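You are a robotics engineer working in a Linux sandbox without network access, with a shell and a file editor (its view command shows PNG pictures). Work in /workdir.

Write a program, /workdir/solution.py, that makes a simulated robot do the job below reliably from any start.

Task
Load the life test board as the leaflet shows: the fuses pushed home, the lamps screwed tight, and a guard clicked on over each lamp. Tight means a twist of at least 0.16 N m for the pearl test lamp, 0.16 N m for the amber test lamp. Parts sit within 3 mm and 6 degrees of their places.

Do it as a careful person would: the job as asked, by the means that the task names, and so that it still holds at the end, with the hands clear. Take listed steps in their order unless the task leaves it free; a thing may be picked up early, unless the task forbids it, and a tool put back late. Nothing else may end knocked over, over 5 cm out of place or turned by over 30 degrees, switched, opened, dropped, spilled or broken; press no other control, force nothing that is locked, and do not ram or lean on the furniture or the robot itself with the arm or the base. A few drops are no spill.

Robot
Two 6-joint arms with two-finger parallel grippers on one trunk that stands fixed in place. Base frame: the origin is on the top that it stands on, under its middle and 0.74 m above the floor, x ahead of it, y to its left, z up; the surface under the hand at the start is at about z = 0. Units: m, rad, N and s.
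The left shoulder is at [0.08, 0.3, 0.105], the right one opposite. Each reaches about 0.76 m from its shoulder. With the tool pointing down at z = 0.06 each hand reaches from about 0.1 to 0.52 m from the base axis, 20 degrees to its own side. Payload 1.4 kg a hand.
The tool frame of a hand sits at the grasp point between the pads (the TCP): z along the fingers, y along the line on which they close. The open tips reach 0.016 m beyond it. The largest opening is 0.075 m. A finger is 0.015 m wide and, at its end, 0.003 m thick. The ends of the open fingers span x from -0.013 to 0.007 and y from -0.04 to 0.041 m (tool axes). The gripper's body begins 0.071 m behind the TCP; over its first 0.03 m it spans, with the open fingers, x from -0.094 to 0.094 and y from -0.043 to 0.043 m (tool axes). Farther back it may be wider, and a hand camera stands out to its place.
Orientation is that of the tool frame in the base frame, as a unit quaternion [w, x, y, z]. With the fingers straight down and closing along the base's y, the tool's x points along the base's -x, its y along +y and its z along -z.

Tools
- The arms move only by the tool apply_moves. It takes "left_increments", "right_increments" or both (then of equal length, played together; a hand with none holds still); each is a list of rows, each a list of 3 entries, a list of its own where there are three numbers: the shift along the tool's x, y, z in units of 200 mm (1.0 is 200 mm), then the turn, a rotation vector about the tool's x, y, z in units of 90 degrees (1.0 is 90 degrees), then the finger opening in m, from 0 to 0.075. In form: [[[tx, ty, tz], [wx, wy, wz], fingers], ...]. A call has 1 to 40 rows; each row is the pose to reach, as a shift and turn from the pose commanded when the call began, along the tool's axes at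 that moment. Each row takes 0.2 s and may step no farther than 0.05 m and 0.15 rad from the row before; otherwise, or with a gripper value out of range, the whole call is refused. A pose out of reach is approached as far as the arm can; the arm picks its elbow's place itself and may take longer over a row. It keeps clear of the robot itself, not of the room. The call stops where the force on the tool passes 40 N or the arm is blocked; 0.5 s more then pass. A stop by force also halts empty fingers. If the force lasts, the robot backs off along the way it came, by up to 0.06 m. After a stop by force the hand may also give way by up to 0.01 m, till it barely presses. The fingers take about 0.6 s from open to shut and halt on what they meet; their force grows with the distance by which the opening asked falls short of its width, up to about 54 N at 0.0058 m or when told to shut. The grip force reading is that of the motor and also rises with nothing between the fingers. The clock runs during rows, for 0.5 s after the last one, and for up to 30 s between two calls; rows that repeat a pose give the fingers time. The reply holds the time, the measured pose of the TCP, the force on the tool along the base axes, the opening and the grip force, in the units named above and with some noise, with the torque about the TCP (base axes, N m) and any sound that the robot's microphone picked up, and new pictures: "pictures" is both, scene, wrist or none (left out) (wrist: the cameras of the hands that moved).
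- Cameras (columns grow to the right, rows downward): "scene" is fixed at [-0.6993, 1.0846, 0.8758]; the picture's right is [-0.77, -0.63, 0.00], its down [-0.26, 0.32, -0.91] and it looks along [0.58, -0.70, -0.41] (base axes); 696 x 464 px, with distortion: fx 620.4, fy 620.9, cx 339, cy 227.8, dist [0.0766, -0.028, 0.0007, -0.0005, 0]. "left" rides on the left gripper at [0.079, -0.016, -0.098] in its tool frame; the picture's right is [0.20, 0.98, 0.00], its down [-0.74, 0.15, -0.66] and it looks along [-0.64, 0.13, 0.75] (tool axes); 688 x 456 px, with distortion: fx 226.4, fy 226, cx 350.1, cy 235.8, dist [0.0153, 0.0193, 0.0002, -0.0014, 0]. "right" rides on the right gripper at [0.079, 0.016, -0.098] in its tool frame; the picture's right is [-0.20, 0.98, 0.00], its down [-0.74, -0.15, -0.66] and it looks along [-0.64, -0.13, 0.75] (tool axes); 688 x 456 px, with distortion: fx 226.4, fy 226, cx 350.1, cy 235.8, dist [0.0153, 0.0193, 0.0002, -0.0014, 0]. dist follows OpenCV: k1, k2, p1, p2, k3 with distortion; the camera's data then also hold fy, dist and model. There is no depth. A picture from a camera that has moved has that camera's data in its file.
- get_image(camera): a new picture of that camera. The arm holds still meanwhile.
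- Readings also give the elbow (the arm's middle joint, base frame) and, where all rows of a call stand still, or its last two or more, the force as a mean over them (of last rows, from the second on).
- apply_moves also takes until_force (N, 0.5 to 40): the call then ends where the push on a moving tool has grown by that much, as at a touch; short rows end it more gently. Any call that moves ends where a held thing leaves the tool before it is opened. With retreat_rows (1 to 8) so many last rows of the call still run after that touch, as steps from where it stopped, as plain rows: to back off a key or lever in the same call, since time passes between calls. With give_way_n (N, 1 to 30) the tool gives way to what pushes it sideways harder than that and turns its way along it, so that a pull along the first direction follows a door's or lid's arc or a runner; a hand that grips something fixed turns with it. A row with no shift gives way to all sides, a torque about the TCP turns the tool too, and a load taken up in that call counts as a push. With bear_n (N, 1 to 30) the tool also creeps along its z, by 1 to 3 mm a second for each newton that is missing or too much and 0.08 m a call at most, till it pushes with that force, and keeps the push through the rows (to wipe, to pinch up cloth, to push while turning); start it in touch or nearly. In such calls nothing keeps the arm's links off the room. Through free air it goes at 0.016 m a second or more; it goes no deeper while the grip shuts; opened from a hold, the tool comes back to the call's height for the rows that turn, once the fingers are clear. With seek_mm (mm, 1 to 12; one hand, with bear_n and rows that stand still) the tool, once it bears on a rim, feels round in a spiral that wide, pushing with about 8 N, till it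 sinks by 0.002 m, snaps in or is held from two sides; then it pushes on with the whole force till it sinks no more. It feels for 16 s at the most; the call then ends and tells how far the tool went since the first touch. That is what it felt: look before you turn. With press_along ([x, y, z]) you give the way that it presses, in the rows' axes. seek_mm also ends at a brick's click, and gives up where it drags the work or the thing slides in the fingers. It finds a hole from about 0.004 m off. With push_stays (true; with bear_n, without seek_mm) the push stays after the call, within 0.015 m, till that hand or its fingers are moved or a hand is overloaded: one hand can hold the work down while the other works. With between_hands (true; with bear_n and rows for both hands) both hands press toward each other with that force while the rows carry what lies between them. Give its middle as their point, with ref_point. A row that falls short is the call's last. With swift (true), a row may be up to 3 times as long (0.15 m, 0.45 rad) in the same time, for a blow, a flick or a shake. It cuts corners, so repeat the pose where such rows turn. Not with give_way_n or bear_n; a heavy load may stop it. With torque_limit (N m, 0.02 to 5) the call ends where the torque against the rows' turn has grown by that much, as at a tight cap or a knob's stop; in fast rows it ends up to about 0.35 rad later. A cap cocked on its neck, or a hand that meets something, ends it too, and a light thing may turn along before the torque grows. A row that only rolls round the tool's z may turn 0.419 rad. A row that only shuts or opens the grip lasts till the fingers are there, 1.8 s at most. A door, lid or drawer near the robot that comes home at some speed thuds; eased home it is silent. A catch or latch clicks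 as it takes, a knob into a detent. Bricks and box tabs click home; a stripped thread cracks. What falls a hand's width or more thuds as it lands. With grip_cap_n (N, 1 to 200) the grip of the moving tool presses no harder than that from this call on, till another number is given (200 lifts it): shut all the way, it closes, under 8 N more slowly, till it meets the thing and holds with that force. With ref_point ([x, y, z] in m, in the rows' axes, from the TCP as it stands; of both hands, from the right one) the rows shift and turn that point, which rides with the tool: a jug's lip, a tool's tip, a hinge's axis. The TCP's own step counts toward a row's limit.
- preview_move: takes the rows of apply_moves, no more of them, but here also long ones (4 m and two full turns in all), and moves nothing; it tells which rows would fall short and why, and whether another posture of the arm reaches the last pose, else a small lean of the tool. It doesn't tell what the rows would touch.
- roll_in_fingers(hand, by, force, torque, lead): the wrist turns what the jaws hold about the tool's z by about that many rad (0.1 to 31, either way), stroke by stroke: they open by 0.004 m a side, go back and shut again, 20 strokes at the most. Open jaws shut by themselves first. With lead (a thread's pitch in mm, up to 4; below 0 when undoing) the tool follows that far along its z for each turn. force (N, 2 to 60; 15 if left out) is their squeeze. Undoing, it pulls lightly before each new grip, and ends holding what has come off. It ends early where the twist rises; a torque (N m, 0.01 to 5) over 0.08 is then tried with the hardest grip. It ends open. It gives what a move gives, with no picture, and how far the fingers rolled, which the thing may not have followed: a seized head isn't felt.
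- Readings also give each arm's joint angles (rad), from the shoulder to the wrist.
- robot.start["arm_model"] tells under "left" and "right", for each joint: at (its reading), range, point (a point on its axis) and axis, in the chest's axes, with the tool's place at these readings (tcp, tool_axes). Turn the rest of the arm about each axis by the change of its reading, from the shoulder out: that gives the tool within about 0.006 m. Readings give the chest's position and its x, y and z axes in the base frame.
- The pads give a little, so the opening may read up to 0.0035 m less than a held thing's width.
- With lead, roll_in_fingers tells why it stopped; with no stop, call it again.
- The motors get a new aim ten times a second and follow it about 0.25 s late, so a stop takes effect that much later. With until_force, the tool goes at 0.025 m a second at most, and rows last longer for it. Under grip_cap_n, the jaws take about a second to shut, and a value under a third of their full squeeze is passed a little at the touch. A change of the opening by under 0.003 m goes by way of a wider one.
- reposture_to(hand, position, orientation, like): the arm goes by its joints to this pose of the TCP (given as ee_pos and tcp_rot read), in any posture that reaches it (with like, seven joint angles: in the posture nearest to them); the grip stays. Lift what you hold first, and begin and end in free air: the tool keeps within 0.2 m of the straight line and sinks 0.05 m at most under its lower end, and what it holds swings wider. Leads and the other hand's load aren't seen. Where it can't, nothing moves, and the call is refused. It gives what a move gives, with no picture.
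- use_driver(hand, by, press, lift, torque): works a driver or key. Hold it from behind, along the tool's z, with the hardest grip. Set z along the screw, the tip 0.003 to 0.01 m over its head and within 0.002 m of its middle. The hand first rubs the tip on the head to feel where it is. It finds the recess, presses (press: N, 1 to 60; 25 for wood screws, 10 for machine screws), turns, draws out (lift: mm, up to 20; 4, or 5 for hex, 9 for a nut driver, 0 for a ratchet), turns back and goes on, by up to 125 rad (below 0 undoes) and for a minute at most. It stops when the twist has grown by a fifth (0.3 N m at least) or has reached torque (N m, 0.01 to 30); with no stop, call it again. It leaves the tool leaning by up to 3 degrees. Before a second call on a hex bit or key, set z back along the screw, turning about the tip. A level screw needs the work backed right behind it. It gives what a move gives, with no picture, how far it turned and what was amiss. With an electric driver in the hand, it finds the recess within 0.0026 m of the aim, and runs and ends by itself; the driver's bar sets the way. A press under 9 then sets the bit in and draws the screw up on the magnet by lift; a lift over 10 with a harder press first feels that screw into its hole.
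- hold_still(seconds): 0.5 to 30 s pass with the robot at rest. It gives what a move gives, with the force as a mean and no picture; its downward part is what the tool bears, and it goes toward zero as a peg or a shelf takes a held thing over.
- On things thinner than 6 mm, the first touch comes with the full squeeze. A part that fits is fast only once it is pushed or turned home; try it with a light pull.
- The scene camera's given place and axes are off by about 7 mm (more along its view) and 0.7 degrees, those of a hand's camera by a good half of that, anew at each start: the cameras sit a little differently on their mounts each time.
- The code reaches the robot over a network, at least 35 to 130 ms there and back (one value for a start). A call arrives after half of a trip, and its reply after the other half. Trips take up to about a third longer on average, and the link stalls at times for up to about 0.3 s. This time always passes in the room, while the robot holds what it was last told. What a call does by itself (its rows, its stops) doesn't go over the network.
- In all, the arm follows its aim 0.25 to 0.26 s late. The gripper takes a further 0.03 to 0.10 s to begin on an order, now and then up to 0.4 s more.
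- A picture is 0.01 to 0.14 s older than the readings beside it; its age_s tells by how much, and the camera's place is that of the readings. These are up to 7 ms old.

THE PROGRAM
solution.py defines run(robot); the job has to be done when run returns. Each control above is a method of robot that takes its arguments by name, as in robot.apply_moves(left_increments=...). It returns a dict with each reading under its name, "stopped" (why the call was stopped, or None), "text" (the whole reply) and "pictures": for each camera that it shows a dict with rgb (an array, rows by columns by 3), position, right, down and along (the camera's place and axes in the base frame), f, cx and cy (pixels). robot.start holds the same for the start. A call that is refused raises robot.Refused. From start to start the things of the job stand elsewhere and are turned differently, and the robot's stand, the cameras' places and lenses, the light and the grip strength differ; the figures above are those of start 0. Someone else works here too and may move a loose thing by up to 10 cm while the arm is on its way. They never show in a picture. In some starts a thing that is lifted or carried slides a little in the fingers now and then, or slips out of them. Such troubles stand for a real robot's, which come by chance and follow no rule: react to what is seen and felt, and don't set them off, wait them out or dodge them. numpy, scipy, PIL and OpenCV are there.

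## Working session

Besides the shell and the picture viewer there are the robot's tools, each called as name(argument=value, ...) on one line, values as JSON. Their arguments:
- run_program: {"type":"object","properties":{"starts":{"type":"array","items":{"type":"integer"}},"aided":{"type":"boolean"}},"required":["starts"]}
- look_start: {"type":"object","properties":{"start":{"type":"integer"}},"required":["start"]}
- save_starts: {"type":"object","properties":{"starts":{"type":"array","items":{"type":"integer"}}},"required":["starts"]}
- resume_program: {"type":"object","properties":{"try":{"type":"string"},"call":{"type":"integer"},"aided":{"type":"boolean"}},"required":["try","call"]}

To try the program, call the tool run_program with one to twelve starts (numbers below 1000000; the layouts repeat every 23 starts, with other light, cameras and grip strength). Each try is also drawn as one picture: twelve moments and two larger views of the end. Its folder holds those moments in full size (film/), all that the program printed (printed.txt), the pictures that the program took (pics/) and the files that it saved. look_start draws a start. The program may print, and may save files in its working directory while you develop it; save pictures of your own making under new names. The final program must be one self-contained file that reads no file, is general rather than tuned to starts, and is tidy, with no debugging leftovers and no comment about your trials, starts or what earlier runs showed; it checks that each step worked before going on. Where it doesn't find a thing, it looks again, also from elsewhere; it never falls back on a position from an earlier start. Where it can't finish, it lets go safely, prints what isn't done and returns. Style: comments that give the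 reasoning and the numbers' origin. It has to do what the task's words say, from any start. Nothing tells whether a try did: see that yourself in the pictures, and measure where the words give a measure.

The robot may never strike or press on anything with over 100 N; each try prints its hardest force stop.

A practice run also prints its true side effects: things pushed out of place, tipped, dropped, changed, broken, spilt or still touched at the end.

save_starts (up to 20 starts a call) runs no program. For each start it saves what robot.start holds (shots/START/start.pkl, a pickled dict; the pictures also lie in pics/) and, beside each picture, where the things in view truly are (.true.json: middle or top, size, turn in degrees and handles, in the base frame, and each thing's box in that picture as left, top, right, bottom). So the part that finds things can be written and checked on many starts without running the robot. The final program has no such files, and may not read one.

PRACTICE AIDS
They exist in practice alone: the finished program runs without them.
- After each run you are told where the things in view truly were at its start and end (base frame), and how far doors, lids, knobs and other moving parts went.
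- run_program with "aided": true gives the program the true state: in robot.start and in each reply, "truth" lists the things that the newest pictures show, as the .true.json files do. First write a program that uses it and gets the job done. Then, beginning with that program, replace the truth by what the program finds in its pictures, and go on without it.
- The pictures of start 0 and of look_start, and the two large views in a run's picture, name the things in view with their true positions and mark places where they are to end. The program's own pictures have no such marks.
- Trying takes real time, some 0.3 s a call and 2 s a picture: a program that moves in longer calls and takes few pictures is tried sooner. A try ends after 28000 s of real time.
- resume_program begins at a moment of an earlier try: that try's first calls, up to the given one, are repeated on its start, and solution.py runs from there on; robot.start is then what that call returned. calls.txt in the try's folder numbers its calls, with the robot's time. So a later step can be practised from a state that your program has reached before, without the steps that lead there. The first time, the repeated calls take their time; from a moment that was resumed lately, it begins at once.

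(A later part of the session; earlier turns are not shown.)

```bash
cd /workdir && wc -l src/*.py && cat src/d_parts.py
```

```text
   135 src/a_geom.py
   213 src/b_cam.py
    98 src/c_board.py
   337 src/d_parts.py
   449 src/e_arm.py
   141 src/f_plan.py
   362 src/g_bench.py
   141 src/h_job.py
   354 src/i_run.py
  2230 total
# ---------------------------------------------------------------- the parts
# A part's frame lies at its foot, with z up its axis. Sizes are fitted to close-up pictures.

DOWN = turn("y", np.pi)    # fingers straight down, closing along y, the camera on the robot's side
FALLEN_RISE = 0.025        # the lift that frees a part which lies on its side


class Part:
    """Each kind of part states:

    name, and COLOURS at stations 1 to 5 as the leaflet shows them;
    REST_Z, the height of its foot where it is laid out, and FREE_RISE, the lift that frees it there;
    RANGE, how far it may stand from the middle of its fellows, even after being moved by 0.1 m;
    RACK, the height and half sides of the piece of strip or block in which it stands there;
    SEAT, its foot's x and z on the board, and SEAT_RISE, the lift that frees it there;
    GRIP_Z, the height at which it is held, and NIP or FALLEN_NIP, the tool's x and z of that point;
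    YAWS and TILTS of the tool about that point, and BALLS (z, radius) that enclose it in the hand;
    FEWEST_POINTS of its outline that a picture has to show, and their LEAST_SHARE of those in view;
    LYING, the height of that point and the tilt of its axis when it has fallen over;
    BLOB, the radius of the patch of colour round that point.
    """

    YAWS = np.arange(-180, 180, 15) * DEG
    FALLEN_TILTS = np.array([-90, -70, -58, -52, -44, -36, 0, 12, 24, 36, 44, 52, 58, 70, 90]) * DEG
    ROUND = True       # so that it may stand turned any way
    SNAPS = True       # it clicks home under PUSH (N), and is not screwed in
    SQUEEZE = 25       # N: ample for a part's weight and a lamp's twist, and gentle on glass
    WOBBLE = 0.02      # rad that it may lean towards a pad
    LEAST_SHARE = 0.55
    LEAST_AGREEMENT = 0.48     # of a stray part with close views; chance outlines agree by up to 0.4

    def __init__(self, colour, T):
        self.colour, self.pose = colour, T
        self.rise = self.FREE_RISE
        self.station = None      # the station that it stands on
        self.done = False
        self.waiting = False     # set down on the way to its station
        self.quality = 0.0       # of the sighting that gave its pose
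        self.evidence = 0.0      # of all sightings

    def __str__(self):
        return f"{self.colour} {self.name}"

    @property
    def grip_point(self):
        return apply(self.pose, self.GRIP_Z * UP)

    @property
    def fallen(self):
        return self.pose is not None and tilt_of(self.pose) > DEG

    @property
    def tilts(self):
        return self.FALLEN_TILTS if self.fallen else self.TILTS

    @property
    def nip(self):
        """A fallen part lies so low that only the very tips get at it."""
        return self.FALLEN_NIP if self.fallen else self.NIP

    @classmethod
    def lying(cls, grip_point, heading):
        return shift(*grip_point) @ turn("z", heading) @ turn("y", cls.LYING[1]) @ shift(0, 0, -cls.GRIP_Z)

    def grasp(self, yaw, tilt):
        """The tool's pose in the part's frame."""
        x, z = self.nip
        return shift(0, 0, self.GRIP_Z) @ turn("z", yaw) @ turn("y", -tilt) @ DOWN @ shift(-x, 0, -z)

    def fit(self, picture, T, spread, reaches, hidden=None, bare=False):
        """Fit the part near the pose T; spread is that of its grip point and its turn, in base axes."""
        camera, centre = inv(picture.pose), apply(T, self.GRIP_Z * UP)
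        return Fit(picture, lambda eye: self.edges(eye, bare), lambda x: camera @ about(centre, twist(x)) @ T,
                   spread, reaches, hidden=hidden)

    def fit_views(self, pictures, T, reaches):
        """Fit the part to several pictures at once; gives how well it agrees (0 to 1) and its pose."""
        wide = spread_of(0.01, 0.3)
        for reach in reaches:
            fits = [self.fit(picture, T, wide, [reach], bare=True) for picture in pictures]
            x = np.linalg.solve(np.linalg.inv(wide) + sum(fit.information for fit in fits),
                                sum(np.linalg.solve(fit.covariance, fit.x) for fit in fits))
            T = about(apply(T, self.GRIP_Z * UP), twist(x)) @ T
        if min(T[2, 3], apply(T, self.GRIP_Z * UP)[2] - self.LYING[0]) < -0.006:
            return 0.0, T     # it would reach into the bench
        fits = [self.fit(picture, T, spread_of(0.001, 0.01), [2], bare=True) for picture in pictures]
        coloured = np.mean([self.coloured(picture, fit.pose, fit.edges) for picture, fit in zip(pictures, fits)])
        return np.mean([fit.matched.mean() for fit in fits]) * min(1, coloured / 0.6), T

    def search(self, pictures, point):
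        """The same for a part that lies any way round with its grip point near that point."""
        around = point + 0.02 * np.vstack([np.eye(3), -np.eye(3)])
        views = sorted((picture for picture in pictures if apply(inv(picture.pose), point)[2] > 0.05
                        and picture.free(picture.project(around)).all()), key=lambda p: norm(p.pose[:3, 3] - point))[:3]
        if len(views) < 2:
            return 0.0, None
        headings, rolls = (range(0, 360, 15), (0,)) if self.ROUND else (range(0, 360, 30), (0, 90))
        turns = [(0, 0, 0), *product(headings, (0.15, 0.7, self.LYING[1]), rolls)]     # upright, leaning, lying
        starts = [shift(*point) @ turn("z", heading * DEG) @ turn("y", tilt) @ turn("z", roll * DEG)
                  @ shift(0, 0, -self.GRIP_Z) for heading, tilt, roll in turns]
        rough = sorted((self.fit_views(views[:2], T, (9, 5)) for T in starts), key=lambda fit: -fit[0])
        return max((self.fit_views(views, T, (6, 4, 3, 2)) for _, T in rough[:6]), key=lambda fit: fit[0])

    def upright(self, T):
        """The pose of a standing part that has its grip point where T has it."""
        return shift(*apply(T, self.GRIP_Z * UP) - self.GRIP_Z * UP) @ turn("z", 0 if self.ROUND else yaw_of(T))

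    def cover(self, picture, mask, T):
        """Mark in a mask what the part hides at the pose T."""
        local = inv(picture.pose) @ T
        picture.cover(mask, apply(local, self.edges(inv(local)[:3, 3], True)[:, :3]), 2)

    def coloured(self, picture, local, edges):
        """The share of the part's colour within these edges, at a pose in the camera's frame."""
        return is_colour(picture.sample(picture.pixels(apply(local, self.within(edges)))), self.colour).mean()

    def is_shown(self, picture, fit):
        """Whether a fit is this part: most of its outline is there, and its colour within."""
        return (fit.count >= self.FEWEST_POINTS and fit.share >= Part.LEAST_SHARE
                and self.coloured(picture, fit.pose, fit.edges[fit.visible]) > 0.4)

    def is_gone(self, picture):
        """Whether a picture shows the part's place well, and next to none of its colour there."""
        local = inv(picture.pose) @ self.pose
        points = apply(local, self.within(self.edges(inv(local)[:3, 3], False)))
        within = picture.pixels(points)
        if norm(local[:3, 3]) > 0.35 or points[:, 2].min() < 0.02 or picture.free(within).mean() < 0.5:
            return False
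        return is_colour(picture.sample(within[picture.free(within)]), self.colour).mean() < 0.1

    def within(self, edges):
        """Points well inside the outline."""
        return (edges[:, :3] + self.GRIP_Z * UP) / 2


class Fuse(Part):
    name, COLOURS = "fuse", ("red", "blue", "red", "red", "blue")
    REST_Z, FREE_RISE, RANGE, RACK = 0.005, 0.020, 0.22, (0.009, 0.015, 0.024)
    SEAT, SEAT_RISE = (BASE_X, BASE_TOP - 0.012), 0.015      # its pins are 12 mm long
    GRIP_Z, NIP, FALLEN_NIP = 0.027, (-0.002, 0.007), (0.0, 0.015)
    YAWS, TILTS = np.array([0, 90, -90, 180]) * DEG, np.array([0, 10, 20, 30, 40, -10, -20]) * DEG
    BALLS = ((0.009, 0.011), (0.024, 0.017))
    FEWEST_POINTS, ROUND, WOBBLE = 14, False, 0.006
    PUSH, SQUEEZE = 18, 40       # the pads' friction has to bear the push
    LYING, BLOB = (0.007, 90 * DEG), 0.012

    def width(self, grasp):
        return 0.030 if abs(grasp[1, 1]) > 0.7 else 0.014

    def opening(self, grasp):
        """Lengthwise, the fingers have to go down the 18 mm gaps between the fuses."""
        if self.fallen:
            return self.width(grasp) + 0.008
        return 0.041 if abs(grasp[1, 1]) > 0.7 else 0.032

    def solids(self):
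        return [solid(self.pose, 0, 0.036, 0.007, 0.015)]

    def edges(self, eye, bare):
        """The body is a box with rounded edges; a face seen at under 12 degrees only mirrors the mat."""
        colour, rounding = REDDISH if self.colour == "red" else BLUISH, 0.0016
        centre, half, axes = 0.0246 * UP, np.array([0.0067, 0.0148, 0.0122]) - rounding, np.eye(3)
        edges = []
        for i, count in enumerate((4, 7, 6)):
            for s, t in ((1, 1), (1, -1), (-1, 1), (-1, -1)):
                a, b = s * axes[i - 1], t * axes[i - 2]
                points = centre + (a + b + np.linspace(-0.8, 0.8, count)[:, None] * axes[i]) * half
                edges.append(crease_edge(eye, points, axes[i], a, b, colour, grazing=0.2))
        edges = np.vstack(edges)
        normal = unit(np.cross(edges[:, 3:6], eye - edges[:, :3]))
        edges[:, 6:9] = normal * np.sign((normal * edges[:, 6:9]).sum(1))[:, None]
        edges[:, :3] += rounding * edges[:, 6:9]
        return np.vstack([edges, self.pin_edges(eye)]) if bare else edges

    @staticmethod
    def pin_edges(eye):
        """The flanks of the brass pins, as far as the body does not hide them."""
        edges = np.vstack([cone_edge(eye - [0, y, 0], (0.002, 0.001), (0.002, 0.011), [1, 0, -1], 3) + y * np.eye(12)[1]
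                           for y in (PIN_Y, -PIN_Y)])
        sight = eye - edges[:, :3]
        at_body = edges[:, :2] + sight[:, :2] * (0.0124 - edges[:, 2:3]) / np.maximum(sight[:, 2:], 1e-6)
        return edges[(np.abs(at_body) > [0.009, 0.017]).any(1)]

    def within(self, edges):
        """Near the body's outline, for the top bears white lettering."""
        return (edges[:, :3] - 0.002 * edges[:, 6:9])[edges[:, 2] > 0.011]

    @classmethod
    def guesses(cls, picture, cell=0.003):
        places, rgb, seen = top_view(picture, cls.REST_Z + 0.025, cell)
        for colour in ("red", "blue"):
            score = cv2.GaussianBlur((seen & is_colour(rgb, colour)).astype(np.float32), None, 0.009 / cell)
            for _, i, j in peaks(score, 7, 9, 0.3):
                at = shift(*places[i, j, :2], cls.REST_Z)
                yield colour, [at @ turn("z", yaw * DEG) for yaw in (0, 25, -25, 55, -55, 90)]


class Lamp(Part):
    name, COLOURS = "lamp", ("pearl", "amber", "pearl", "pearl", "amber")
    REST_Z, FREE_RISE, RANGE, RACK = 0.005, 0.026, 0.25, (0.018, 0.05, 0.05)
    SEAT, SEAT_RISE = (HOLDER_X, HOLDER_TOP - 0.0173), 0.021    # where it meets the thread
    GRIP_Z, NIP, FALLEN_NIP = 0.064, (-0.002, 0.002), (-0.001, 0.010)     # the bulb's middle
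    THREAD, LEAD = 0.009, 0.0036 / (2 * np.pi)                 # how far it screws in, and per rad
    TILTS = np.arange(0, 41, 8) * DEG
    BALLS = ((0.011, 0.014), (0.035, 0.016), (0.064, 0.0245))
    FEWEST_POINTS, SNAPS = 18, False
    LYING, BLOB = (0.024, 79 * DEG), 0.022

    def width(self, grasp):
        return 0.049

    def opening(self, grasp):
        return 0.058 if self.fallen else 0.068

    def solids(self):
        return [solid(self.pose, 0.012, 0.05, radius=0.015), solid(self.pose, 0.06, 0.064, radius=0.0245)]

    def edges(self, eye, bare):
        """Glass and metal are lighter or darker than what lies behind them, as the light falls."""
        centre, radius = self.GRIP_Z * UP, 0.0241
        neck = ((0.0129, 0.008), (0.0129, 0.028), (0.0152, 0.038), (0.0202, 0.050))[0 if bare else 2:]
        edges = [cone_edge(eye, low, high, ANY_STEP, 4) for low, high in zip(neck, neck[1:])]
        if bare:
            edges.append(rim_edge(eye, 0.0127, 0.0078, -1, 1, ANY_STEP, 24))
        edges = np.vstack(edges)
        behind_bulb = norm(np.cross(unit(edges[:, :3] - eye), centre - eye)) < radius
        bulb = ball_edge(eye, centre, radius, ANY_STEP, 40)
        return np.vstack([edges[~behind_bulb], bulb[bulb[:, 8] > -0.45]])

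    @classmethod
    def guesses(cls, picture, cell=0.004):
        places, rgb, seen = top_view(picture, cls.REST_Z + cls.GRIP_Z, cell)
        for colour in ("pearl", "amber"):
            mask = (seen & is_colour(rgb, colour)).astype(np.float32)
            score = cv2.GaussianBlur(mask, None, 0.012 / cell) - 0.7 * cv2.GaussianBlur(mask, None, 0.035 / cell)
            for _, i, j in peaks(score, 14, 10, 0.33):
                at = shift(*places[i, j, :2], cls.REST_Z)
                away = unit(places[i, j] - picture.pose[:3, 3]) * [1, 1, 0]
                yield colour, [shift(*s * away) @ at for s in (0, 0.02, -0.02)]


class Guard(Part):
    name, COLOURS = "guard", ("black",) * 5
    REST_Z, FREE_RISE, RANGE, RACK = 0.0, 0.010, 0.40, None
    SEAT, SEAT_RISE = (HOLDER_X, BOARD_TOP), 0.093      # its ring has to pass the bulb's top
    GRIP_Z = 0.108
    NIP = FALLEN_NIP = (0.0015, 0.012)                  # the fingertips hold the knob, clear of its flange
    TILTS = np.array([0, 10, 18, 24, 30, 36, 42]) * DEG
    BALLS = ((0.016, 0.033), (0.045, 0.031), (0.072, 0.030))
    FALLEN_TILTS = Part.FALLEN_TILTS[Part.FALLEN_TILTS >= 0]     # else the fingers' flare meets the flange
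    FEWEST_POINTS, LEAST_SHARE, LEAST_AGREEMENT = 30, 0.45, 0.35     # wires and lamp hide some of the ring
    PUSH = 10
    LYING, BLOB = (0.025, 94 * DEG), 0.010

    def __str__(self):
        return self.name

    def width(self, grasp):
        return 0.018

    def opening(self, grasp):
        return 0.032 if self.fallen else 0.044

    def solids(self):
        return [solid(self.pose, 0.01, 0.07, radius=0.030), solid(self.pose, 0.09, 0.105, radius=0.012)]

    def edges(self, eye, bare):
        """Only the black ring and knob count; the wires mirror the mat.

        Lit from above they are as bright as the mat in the shade, but less green.
        """
        colour = [0.3, -1.0, 0.0]
        rims = ((0.0291, 0, -1, 1, 32), (0.0291, 0.0112, 1, 1, 32),          # the ring's outside
                (0.0261, 0, -1, -1, 24), (0.0261, 0.0112, 1, -1, 24),        # its inside
                (0.0118, 0.0942, -1, 1, 20), (0.0088, 0.1136, 1, 1, 20))     # the knob's flange and top
        return np.vstack([rim_edge(eye, radius, z, up, out, colour, count) for radius, z, up, out, count in rims]
                         + [cone_edge(eye, (0.0291, 0), (0.0291, 0.0112), colour, 2),
                            cone_edge(eye, (0.0088, 0.105), (0.0088, 0.1136), colour, 3)])

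    def cover(self, picture, mask, T):
        """A cage hides next to nothing."""

    def within(self, edges):
        on_ring = edges[:, 2:3] < 0.05
        return np.where(on_ring, unit(edges[:, :3] * [1, 1, 0]) * 0.0276 + 0.0056 * UP, 0.103 * UP)

    @classmethod
    def guesses(cls, picture, cell=0.003):
        places, rgb, seen = top_view(picture, 0.006, cell)
        radius = norm(np.moveaxis(np.mgrid[-16:17, -16:17], 0, -1)) * cell
        ring, around = np.abs(radius - 0.028) < 0.004, (radius < 0.018) | (np.abs(radius - 0.043) < 0.005)
        black = (seen & is_colour(rgb, "black")).astype(np.float32)
        score = cv2.filter2D(black, -1, ring / ring.sum() - around / around.sum())
        for _, i, j in peaks(score, 10, 12, 0.2):
            yield "black", [shift(*places[i, j, :2], cls.REST_Z)]


KINDS = (Fuse, Lamp, Guard)    # in the leaflet's order


def find_parts(picture, kind):
    """The parts of a kind that a picture shows standing as they were laid out."""
    found = []
    for colour, guesses in kind.guesses(picture):
        part, fits = kind(colour, None), []
        for guess in guesses:
            fits.append(part.fit(picture, guess, [0.015, 0.015, 0.0015, 0.01, 0.01, 0.4], (9, 6, 4, 3, 2)))
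            if fits[-1].share > 0.85:
                break
        fit = max(fits, key=lambda f: f.score)
        if part.is_shown(picture, fit):
            part.pose = part.upright(picture.pose @ fit.pose)
            part.evidence = fit.share ** 2 * fit.count / len(fit.edges)
            part.quality = part.evidence / norm(fit.pose[:3, 3]) ** 2
            found.append(part)
    return found


def colour_map(pictures, colour, z, cell):
    """How far the pictures, the near ones above all, agree on a colour at each place of a level."""
    total, weights = 0, 10      # as if one more picture, from 0.3 m, showed nothing
    for picture in pictures:
        places, rgb, seen = top_view(picture, z, cell)
        weight = seen / (norm(places - picture.pose[:3, 3]) ** 2 + 0.01)
        total, weights = total + weight * is_colour(rgb, colour), weights + weight
    return total / weights


def new_patches(pictures, earlier, kind, colour, cell=0.005):
    """The points at which a patch of a part's colour has turned up since the earlier pictures."""
    levels = np.arange(kind.LYING[0], kind.GRIP_Z + 0.045, kind.BLOB)
    gain = np.array([cv2.GaussianBlur(colour_map(pictures, colour, z, cell) - colour_map(earlier, colour, z, cell),
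                                      None, kind.BLOB / 2 / cell) for z in levels])
    places = top_view(pictures[0], 0, cell)[0]
    return [places[i, j] + levels[gain[:, i, j].argmax()] * UP for _, i, j in peaks(gain.max(0), 16, 9, 0.25)]
```

```bash
cd /workdir && cat src/h_job.py && cat src/f_plan.py
```

```text
# ---------------------------------------------------------------- who takes what

RELAY_COST = 8.0     # of setting a part down on the way, in the units of Space.access

# Where a part is to go: its pose, the lift that frees it, the station if it is one, and whether it stays.
Spot = namedtuple("Spot", "pose rise station final", defaults=(None, False))
Leg = namedtuple("Leg", "cost arm part grasp spot")


def cheapest(legs):
    return min(legs, key=lambda leg: leg.cost, default=Leg(np.inf, None, None, None, None))


def dearer(leg, extra):
    return leg._replace(cost=leg.cost + extra)


def grasp_costs(bench, part, spot):
    """For each arm, what the part's grasps (tilts by yaws) cost with the part at the spot."""
    grasps = part.grasp(part.YAWS, part.tilts[:, None])
    openings = np.array([part.opening(grasp) for grasp in grasps[0]])
    costs = {arm: np.zeros(grasps.shape[:2]) + (part.tilts[:, None] / 0.6) ** 2 for arm in bench.arms}
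    for arm, opening in product(bench.arms, set(openings)):
        alike = openings == opening
        costs[arm][:, alike] += bench.space(arm, part).access(spot.pose @ grasps[:, alike], opening, spot.rise)
    return costs


def best_leg(part, take, put, spot=None):
    """The cheapest leg to a spot, given the grasp costs at both ends."""
    legs = []
    for arm in take:
        total = take[arm] + (put[arm].min(1, keepdims=True) if part.ROUND else put[arm])
        i, j = np.unravel_index(total.argmin(), total.shape)
        legs.append(Leg(total[i, j], arm, part, part.grasp(part.YAWS[j], part.tilts[i]), spot))
    return cheapest(legs)


def seat_spot(bench, kind, station, final=True):
    return Spot(bench.seat(kind, station), kind.SEAT_RISE, station, final)


def mat_places(bench, room, rank, count):
    """Places on the bare mat with that much room round them and between them, the lowest in rank first."""
    space, places = bench.space(bench.arms[0]), []
    for place in sorted(bench.bare_mat, key=rank):
        if (len(places) < count and all(norm(place - other) > room for other in places)
                and space.distance(place + 0.01 * UP, room) >= FAR_ENOUGH):
            places.append(place)
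    return places


def resting_spots(bench, kind, station):
    """Where a part can wait: a guard on the mat, a fuse or lamp only in a free place of board or rack."""
    if kind is Guard:
        middle = (bench.arms[0].foot + bench.arms[1].foot) / 2 + [0.15, 0, 0]
        places = mat_places(bench, 0.035, lambda place: norm((place - middle) * [1, 2, 0]), 10)
        for arm in bench.arms:
            places += mat_places(bench, 0.07, lambda place: norm(place - arm.foot - [0.25, 0, 0]), 3)
        return [Spot(shift(*place), kind.FREE_RISE) for place in places]
    seats = [seat_spot(bench, kind, other, False) for other in STATIONS if other != station]
    holes = [Spot(T, kind.FREE_RISE) for owner, T in bench.vacated if owner is kind]
    taken = [part.pose[:2, 3] for part in bench.parts if all(part is not arm.held for arm in bench.arms)]
    return [spot for spot in seats + holes if all(norm(spot.pose[:2, 3] - place) > 0.02 for place in taken)]


def lying_spots(bench, part):
    """Where a part can be laid down with room for a slanting hand: at an easy distance, any way round."""
    places = [place for arm in bench.arms
              for place in mat_places(bench, 0.08, lambda place: abs(norm(place - arm.foot) - 0.3)
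                                      + 0.2 * norm(place - part.grip_point), 2)]
    return [Spot(part.lying(place + part.LYING[0] * UP, heading * DEG), FALLEN_RISE)
            for place in places for heading in range(0, 360, 45)]


def plan_transfer(bench, kind, station, parts):
    """The next leg of the cheapest way to bring one of the parts to the station.

    It counts in what the other parts will cost, so that none is left for a station out of its reach.
    """
    sample, seat = kind(kind.COLOURS[station], None), seat_spot(bench, kind, station)
    takes = [grasp_costs(bench, part, part) for part in parts]
    puts = [grasp_costs(bench, part, seat) for part in parts]
    others = [grasp_costs(bench, sample, seat_spot(bench, kind, other)) for other in STATIONS
              if kind.COLOURS[other] == sample.colour and other != station and not bench.is_done(kind, other)]
    later = np.array([[min(best_leg(sample, take, put).cost, 2.5 * RELAY_COST) for put in others] for take in takes])
    extras = []
    for i, part in enumerate(parts):
        rest = np.delete(later, i, 0)
        extras.append(0.8 * rest[linear_sum_assignment(rest)].sum() - RELAY_COST * part.waiting)
    choices = list(zip(parts, takes, puts, extras))
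    best = cheapest(dearer(best_leg(part, take, put, seat), extra) for part, take, put, extra in choices)
    if best.cost - extras[parts.index(best.part)] > RELAY_COST + 6:
        for spot in resting_spots(bench, kind, station):
            between = grasp_costs(bench, sample, spot)
            for part, take, put, extra in choices:
                onward = RELAY_COST + best_leg(part, between, put).cost
                best = cheapest([best, dearer(best_leg(part, take, between, spot), onward + extra)])
    return best


def plan_rescue(bench, part, station):
    """The next leg for a fallen part: to stand it up, or first to lay it where a hand can do that.

    The hand cannot get level with the bench. So it takes the part at a slant of up to 45 degrees,
    and stands it up at the slant that is left.
    """
    kind = type(part)
    spots = resting_spots(bench, kind, station)
    if kind is not Guard and kind.COLOURS[station] == part.colour and not bench.part_at(kind, station):
        spots.append(seat_spot(bench, kind, station, False))
    if not part.ROUND:
        spots += [spot._replace(pose=spot.pose @ turn("z", np.pi)) for spot in spots]
    puts = [grasp_costs(bench, part, spot) for spot in spots]

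    def stand_up(take):
        return cheapest(best_leg(part, take, put, spot) for put, spot in zip(puts, spots))

    take = grasp_costs(bench, part, part)
    best = stand_up(take)
    if best.cost > 3 * RELAY_COST:
        for spot in lying_spots(bench, part):
            between = grasp_costs(bench, part, spot)
            best = cheapest([best, dearer(best_leg(part, take, between, spot), stand_up(between).cost)])
    return best


def plan_strokes(bench, lamp):
    """The arm that can turn a lamp farthest with upright fingers, and the yaws of that stroke."""
    yaws = np.arange(270, -271, -7.5) * DEG      # a right-hand thread goes in clockwise
    low = lamp.upright(shift(0, 0, -lamp.THREAD) @ bench.seat(Lamp, lamp.station))
    strokes = []
    for arm in bench.arms:
        able = bench.space(arm, lamp).access(low @ lamp.grasp(yaws, 0), lamp.opening(None), lamp.THREAD) < 8
        runs = np.split(np.arange(len(yaws)), np.flatnonzero(np.diff(able)) + 1)
        strokes += [(arm, yaws[run]) for run in runs if able[run[0]] and len(run) > 3]
    if not strokes:
        raise Mishap(f"no hand can turn the lamp at station {lamp.station + 1}")
    return max(strokes, key=lambda stroke: len(stroke[1]) - 30 * norm(low[:3, 3] - stroke[0].foot))


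# ---------------------------------------------------------------- keeping clear

# The gripper as balls (x, y, z, radius in mm, tool frame), a finger's y counted from its pad.
# Body and camera are drawn some 5 mm too large, for what is known less well away from the fingers.
FINGER_BALLS = np.array([[4, 2, 14, 2], [-3, 2, 14, 2], [-10, 2, 7, 2], [4, 3, 0, 3], [-6, 3, 0, 3], [-16, 2, 0, 2],
                         [3, 4, -14, 4], [-12, 4, -14, 4], [-27, 3, -14, 3], [0, 7, -30, 8], [-20, 7, -30, 8],
                         [-38, 5, -30, 7], [-5, 13, -52, 15], [-30, 12, -52, 15], [-52, 10, -54, 13],
                         [-10, 12, -80, 18], [-44, 12, -80, 18], [-72, 10, -80, 16]]) / 1000
BODY_BALLS = np.array([[x, y, -90, 25] for x in (-8, -44, -76) for y in (-24, 24)]
                      + [[-44, 0, -130, 40], [-44, 0, -175, 42], [85, 0, -108, 32], [40, 0, -125, 22]]) / 1000
FAR_ENOUGH = 0.025     # more clearance than this is not looked for
LEAST_MARGIN = 0.025   # rad that a joint keeps from its end, to be led past its friction


def gripper_balls(opening):
    finger = FINGER_BALLS + [0, opening / 2, 0, 0]
    return np.vstack([finger, finger * [1, -1, 1, 1], BODY_BALLS])


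def rod(a, b, radius):
    z = unit(b - a)
    x = unit(np.cross([0.01, 1, 0.02], z))
    return solid(pose(np.c_[x, np.cross(z, x), z], a), 0, norm(b - a), radius=radius)


class Space:
    """What one arm has to keep clear of, and ways through it."""

    def __init__(self, arm, solids, least_gap):
        self.arm, self.solids, self.least_gap = arm, solids, least_gap

    def distance(self, centres, radii):
        """From a stack of balls to the nearest solid, up to FAR_ENOUGH."""
        points, radii = centres.reshape(-1, 3), np.broadcast_to(radii, centres.shape[:-1]).ravel()
        distance = np.full(len(points), FAR_ENOUGH)
        low, reach = points[:, 2] - radii, radii + FAR_ENOUGH
        for T, half, radius in self.solids:
            size = np.abs(T[:3, :3]) @ half + radius
            near = np.flatnonzero(low < T[2, 3] + size[2] + FAR_ENOUGH)
            near = near[np.abs(points[near, 1] - T[1, 3]) < size[1] + reach[near]]
            beyond = np.maximum(np.abs((points[near] - T[:3, 3]) @ T[:3, :3]) - half, 0)
            distance[near] = np.minimum(distance[near], norm(beyond) - radius - radii[near])
        return distance.reshape(centres.shape[:-1])

    def clearance(self, q, balls):
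        """The least distance from balls that ride with the tool to the solids, bench and upper arm."""
        points, radii = apply(self.arm.calibration.tool(q), balls[:, :3]), balls[:, 3]
        corners = apply(self.arm.calibration.base(), self.arm.chain.corners(q))
        shoulder, upper = corners[..., :1, :], corners[..., 1:2, :] - corners[..., :1, :]
        along = np.clip(((points - shoulder) * upper).sum(-1) / (upper ** 2).sum(-1), 0, 1)
        own = norm(points - shoulder - along[..., None] * upper) - 0.035
        gaps = np.minimum(self.distance(points, radii), np.minimum(points[..., 2], own) - radii)
        # The motor that swings the hand stands out from the wrist by 0.12 m, away from the robot.
        outward = unit(np.cross(corners[..., 3, :] - corners[..., 2, :], turn("z", q[..., 0])[..., :3, 1]))
        return np.minimum(gaps.min(-1), self.distance(corners[..., 3, :] + 0.08 * outward, 0.04))

    def cost(self, q, balls):
        """How awkward each of a stack of short paths is; infinite where it cannot be run."""
        margin = self.arm.chain.margin(q).min(-1)
        cost = np.full(margin.shape, np.inf)
        able = margin > LEAST_MARGIN
        if able.any():
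            clearance = self.clearance(q[able], balls).min(-1)
            tight = (np.maximum(0.012 - clearance, 0) / 0.005) ** 2 + np.maximum(0.1 - margin[able], 0) / 0.1
            cost[able] = np.where(clearance > self.least_gap, tight, np.inf)
        return cost

    def way_out(self, tools, length=0.055):
        """Joint angles that draw the open hand back from grasps, along its fingers."""
        return self.arm.joints_leaning(tools[..., None, :, :] @ shift(0, 0, -np.linspace(0, length, 5)))

    def access(self, tools, opening, rise):
        """The cost of each grasp: the open hand comes or goes, and the shut one rises or sinks."""
        lift = self.arm.joints(shift(0, 0, np.linspace(0, rise + 0.003, 3)) @ tools[..., None, :, :])
        cost = self.cost(lift, gripper_balls(opening - 0.012))
        for posture, extra in self.arm.shunned:
            cost[norm((lift[..., 0, :] - posture) * [0.5, 1, 1, 1, 0.5, 0.3]) < 0.15] += extra
        able = np.isfinite(cost)
        if able.any():
            cost[able] += self.cost(self.way_out(tools[able]), gripper_balls(opening))
        # A near hand is stiffer and surer, and so is a wrist near the middle of its range.
        far = norm((tools[..., :3, 3] - self.arm.foot)[..., :2])
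        # The robot may balk where the gripper's body comes within 0.16 m of the shoulder.
        folded = np.maximum(0.16 - norm(apply(tools, [0.02, 0, -0.1]) - self.arm.foot - 0.1 * UP), 0)
        stretched = np.maximum(0.8 - lift[..., -1, 2], 0)     # the straighter the elbow, the worse it steers
        return (cost + (far / 0.35) ** 2 + 0.3 * lift[..., 0, 5] ** 2 + lift[..., 0, 4] ** 2
                + folded / 0.02 + (stretched / 0.25) ** 2)

    def admits(self, tool, rise):
        """Ask the robot about a grasp; one that it will not take is barred from now on."""
        postures = np.vstack([self.arm.joints(shift(0, 0, np.array([0, rise])) @ tool), self.way_out(tool)[2::2]])
        admitted = self.arm.admits(postures)
        if not admitted:
            note("   BARRED", postures[0])  #D
            self.arm.shunned.append((postures[0], np.inf))
        return admitted

    def waypoints(self, q, anchor):
        """Postures above and beside one, each with the lowest point of the load at some height."""
        tool = self.arm.calibration.tool(q)
        low = apply(tool, anchor)
        radial = (low - self.arm.foot) * [1, 1, 0]
        out, aside = unit(radial), np.cross(UP, unit(radial))
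        sideways = [0 * out, 0.04 * out, -0.04 * out, 0.05 * aside, -0.05 * aside, 0.3 * out - radial]
        heights = [z for z in (low[2] + 0.025, low[2] + 0.06, 0.12, 0.145, 0.175) if low[2] < z < 0.2] or [low[2]]
        tools = np.array([shift(x, y, z - low[2]) @ tool for x, y, _ in sideways for z in heights])
        q = self.arm.joints_leaning(tools, anchor, 45 * DEG)
        return q[self.arm.chain.margin(q) > LEAST_MARGIN]

    def route(self, start, goal, balls):
        """Postures that lead from start to goal in straight joint moves, or None.

        A leg costs its length, and more the closer it passes things. Only the legs of the route
        that looks cheapest are examined, till that route is known throughout.
        """
        ahead = balls[(balls[:, 2] + balls[:, 3]).argmax(), :3] * [1, 0, 1]
        nodes = np.vstack([start, goal, self.waypoints(start, ahead), self.waypoints(goal, ahead)])
        lengths = norm((nodes[:, None] - nodes) * [0.35, 0.3, 0.3, 0.2, 0.2, 0.1])    # about m
        costs, known = 10 * lengths + 0.7, np.zeros(lengths.shape, bool)
        least = min(0.005, self.clearance(nodes[:2], balls).min() - 0.001)
        legs = [(0, 1)]
        while legs:
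            runs = [np.linspace(nodes[i], nodes[j], int(lengths[i, j] / 0.012) + 2) for i, j in legs]
            q, cuts = np.vstack(runs), np.cumsum([len(run) for run in runs])[:-1]
            gaps = np.where(self.arm.chain.margin(q) > -0.05, self.clearance(q, balls), -1)
            for (i, j), gap in zip(legs, np.split(gaps, cuts)):
                closeness = (((FAR_ENOUGH - gap) / 0.012) ** 2).mean() * lengths[i, j] / 0.012
                costs[i, j] = costs[j, i] = costs[i, j] + closeness if gap.min() > least else np.inf
                known[i, j] = known[j, i] = True
            total, before = dijkstra(costs, indices=0, return_predecessors=True)
            if np.isinf(total[1]):
                return None
            path = [1]
            while path[0] != 0:
                path.insert(0, before[path[0]])
            legs = [(i, j) for i, j in zip(path, path[1:]) if not known[i, j]]
            if legs and not known[0, 2]:
                legs = [(i, j) for i in (0, 1) for j in range(2, len(nodes))]
        return nodes[path[1:]]
```

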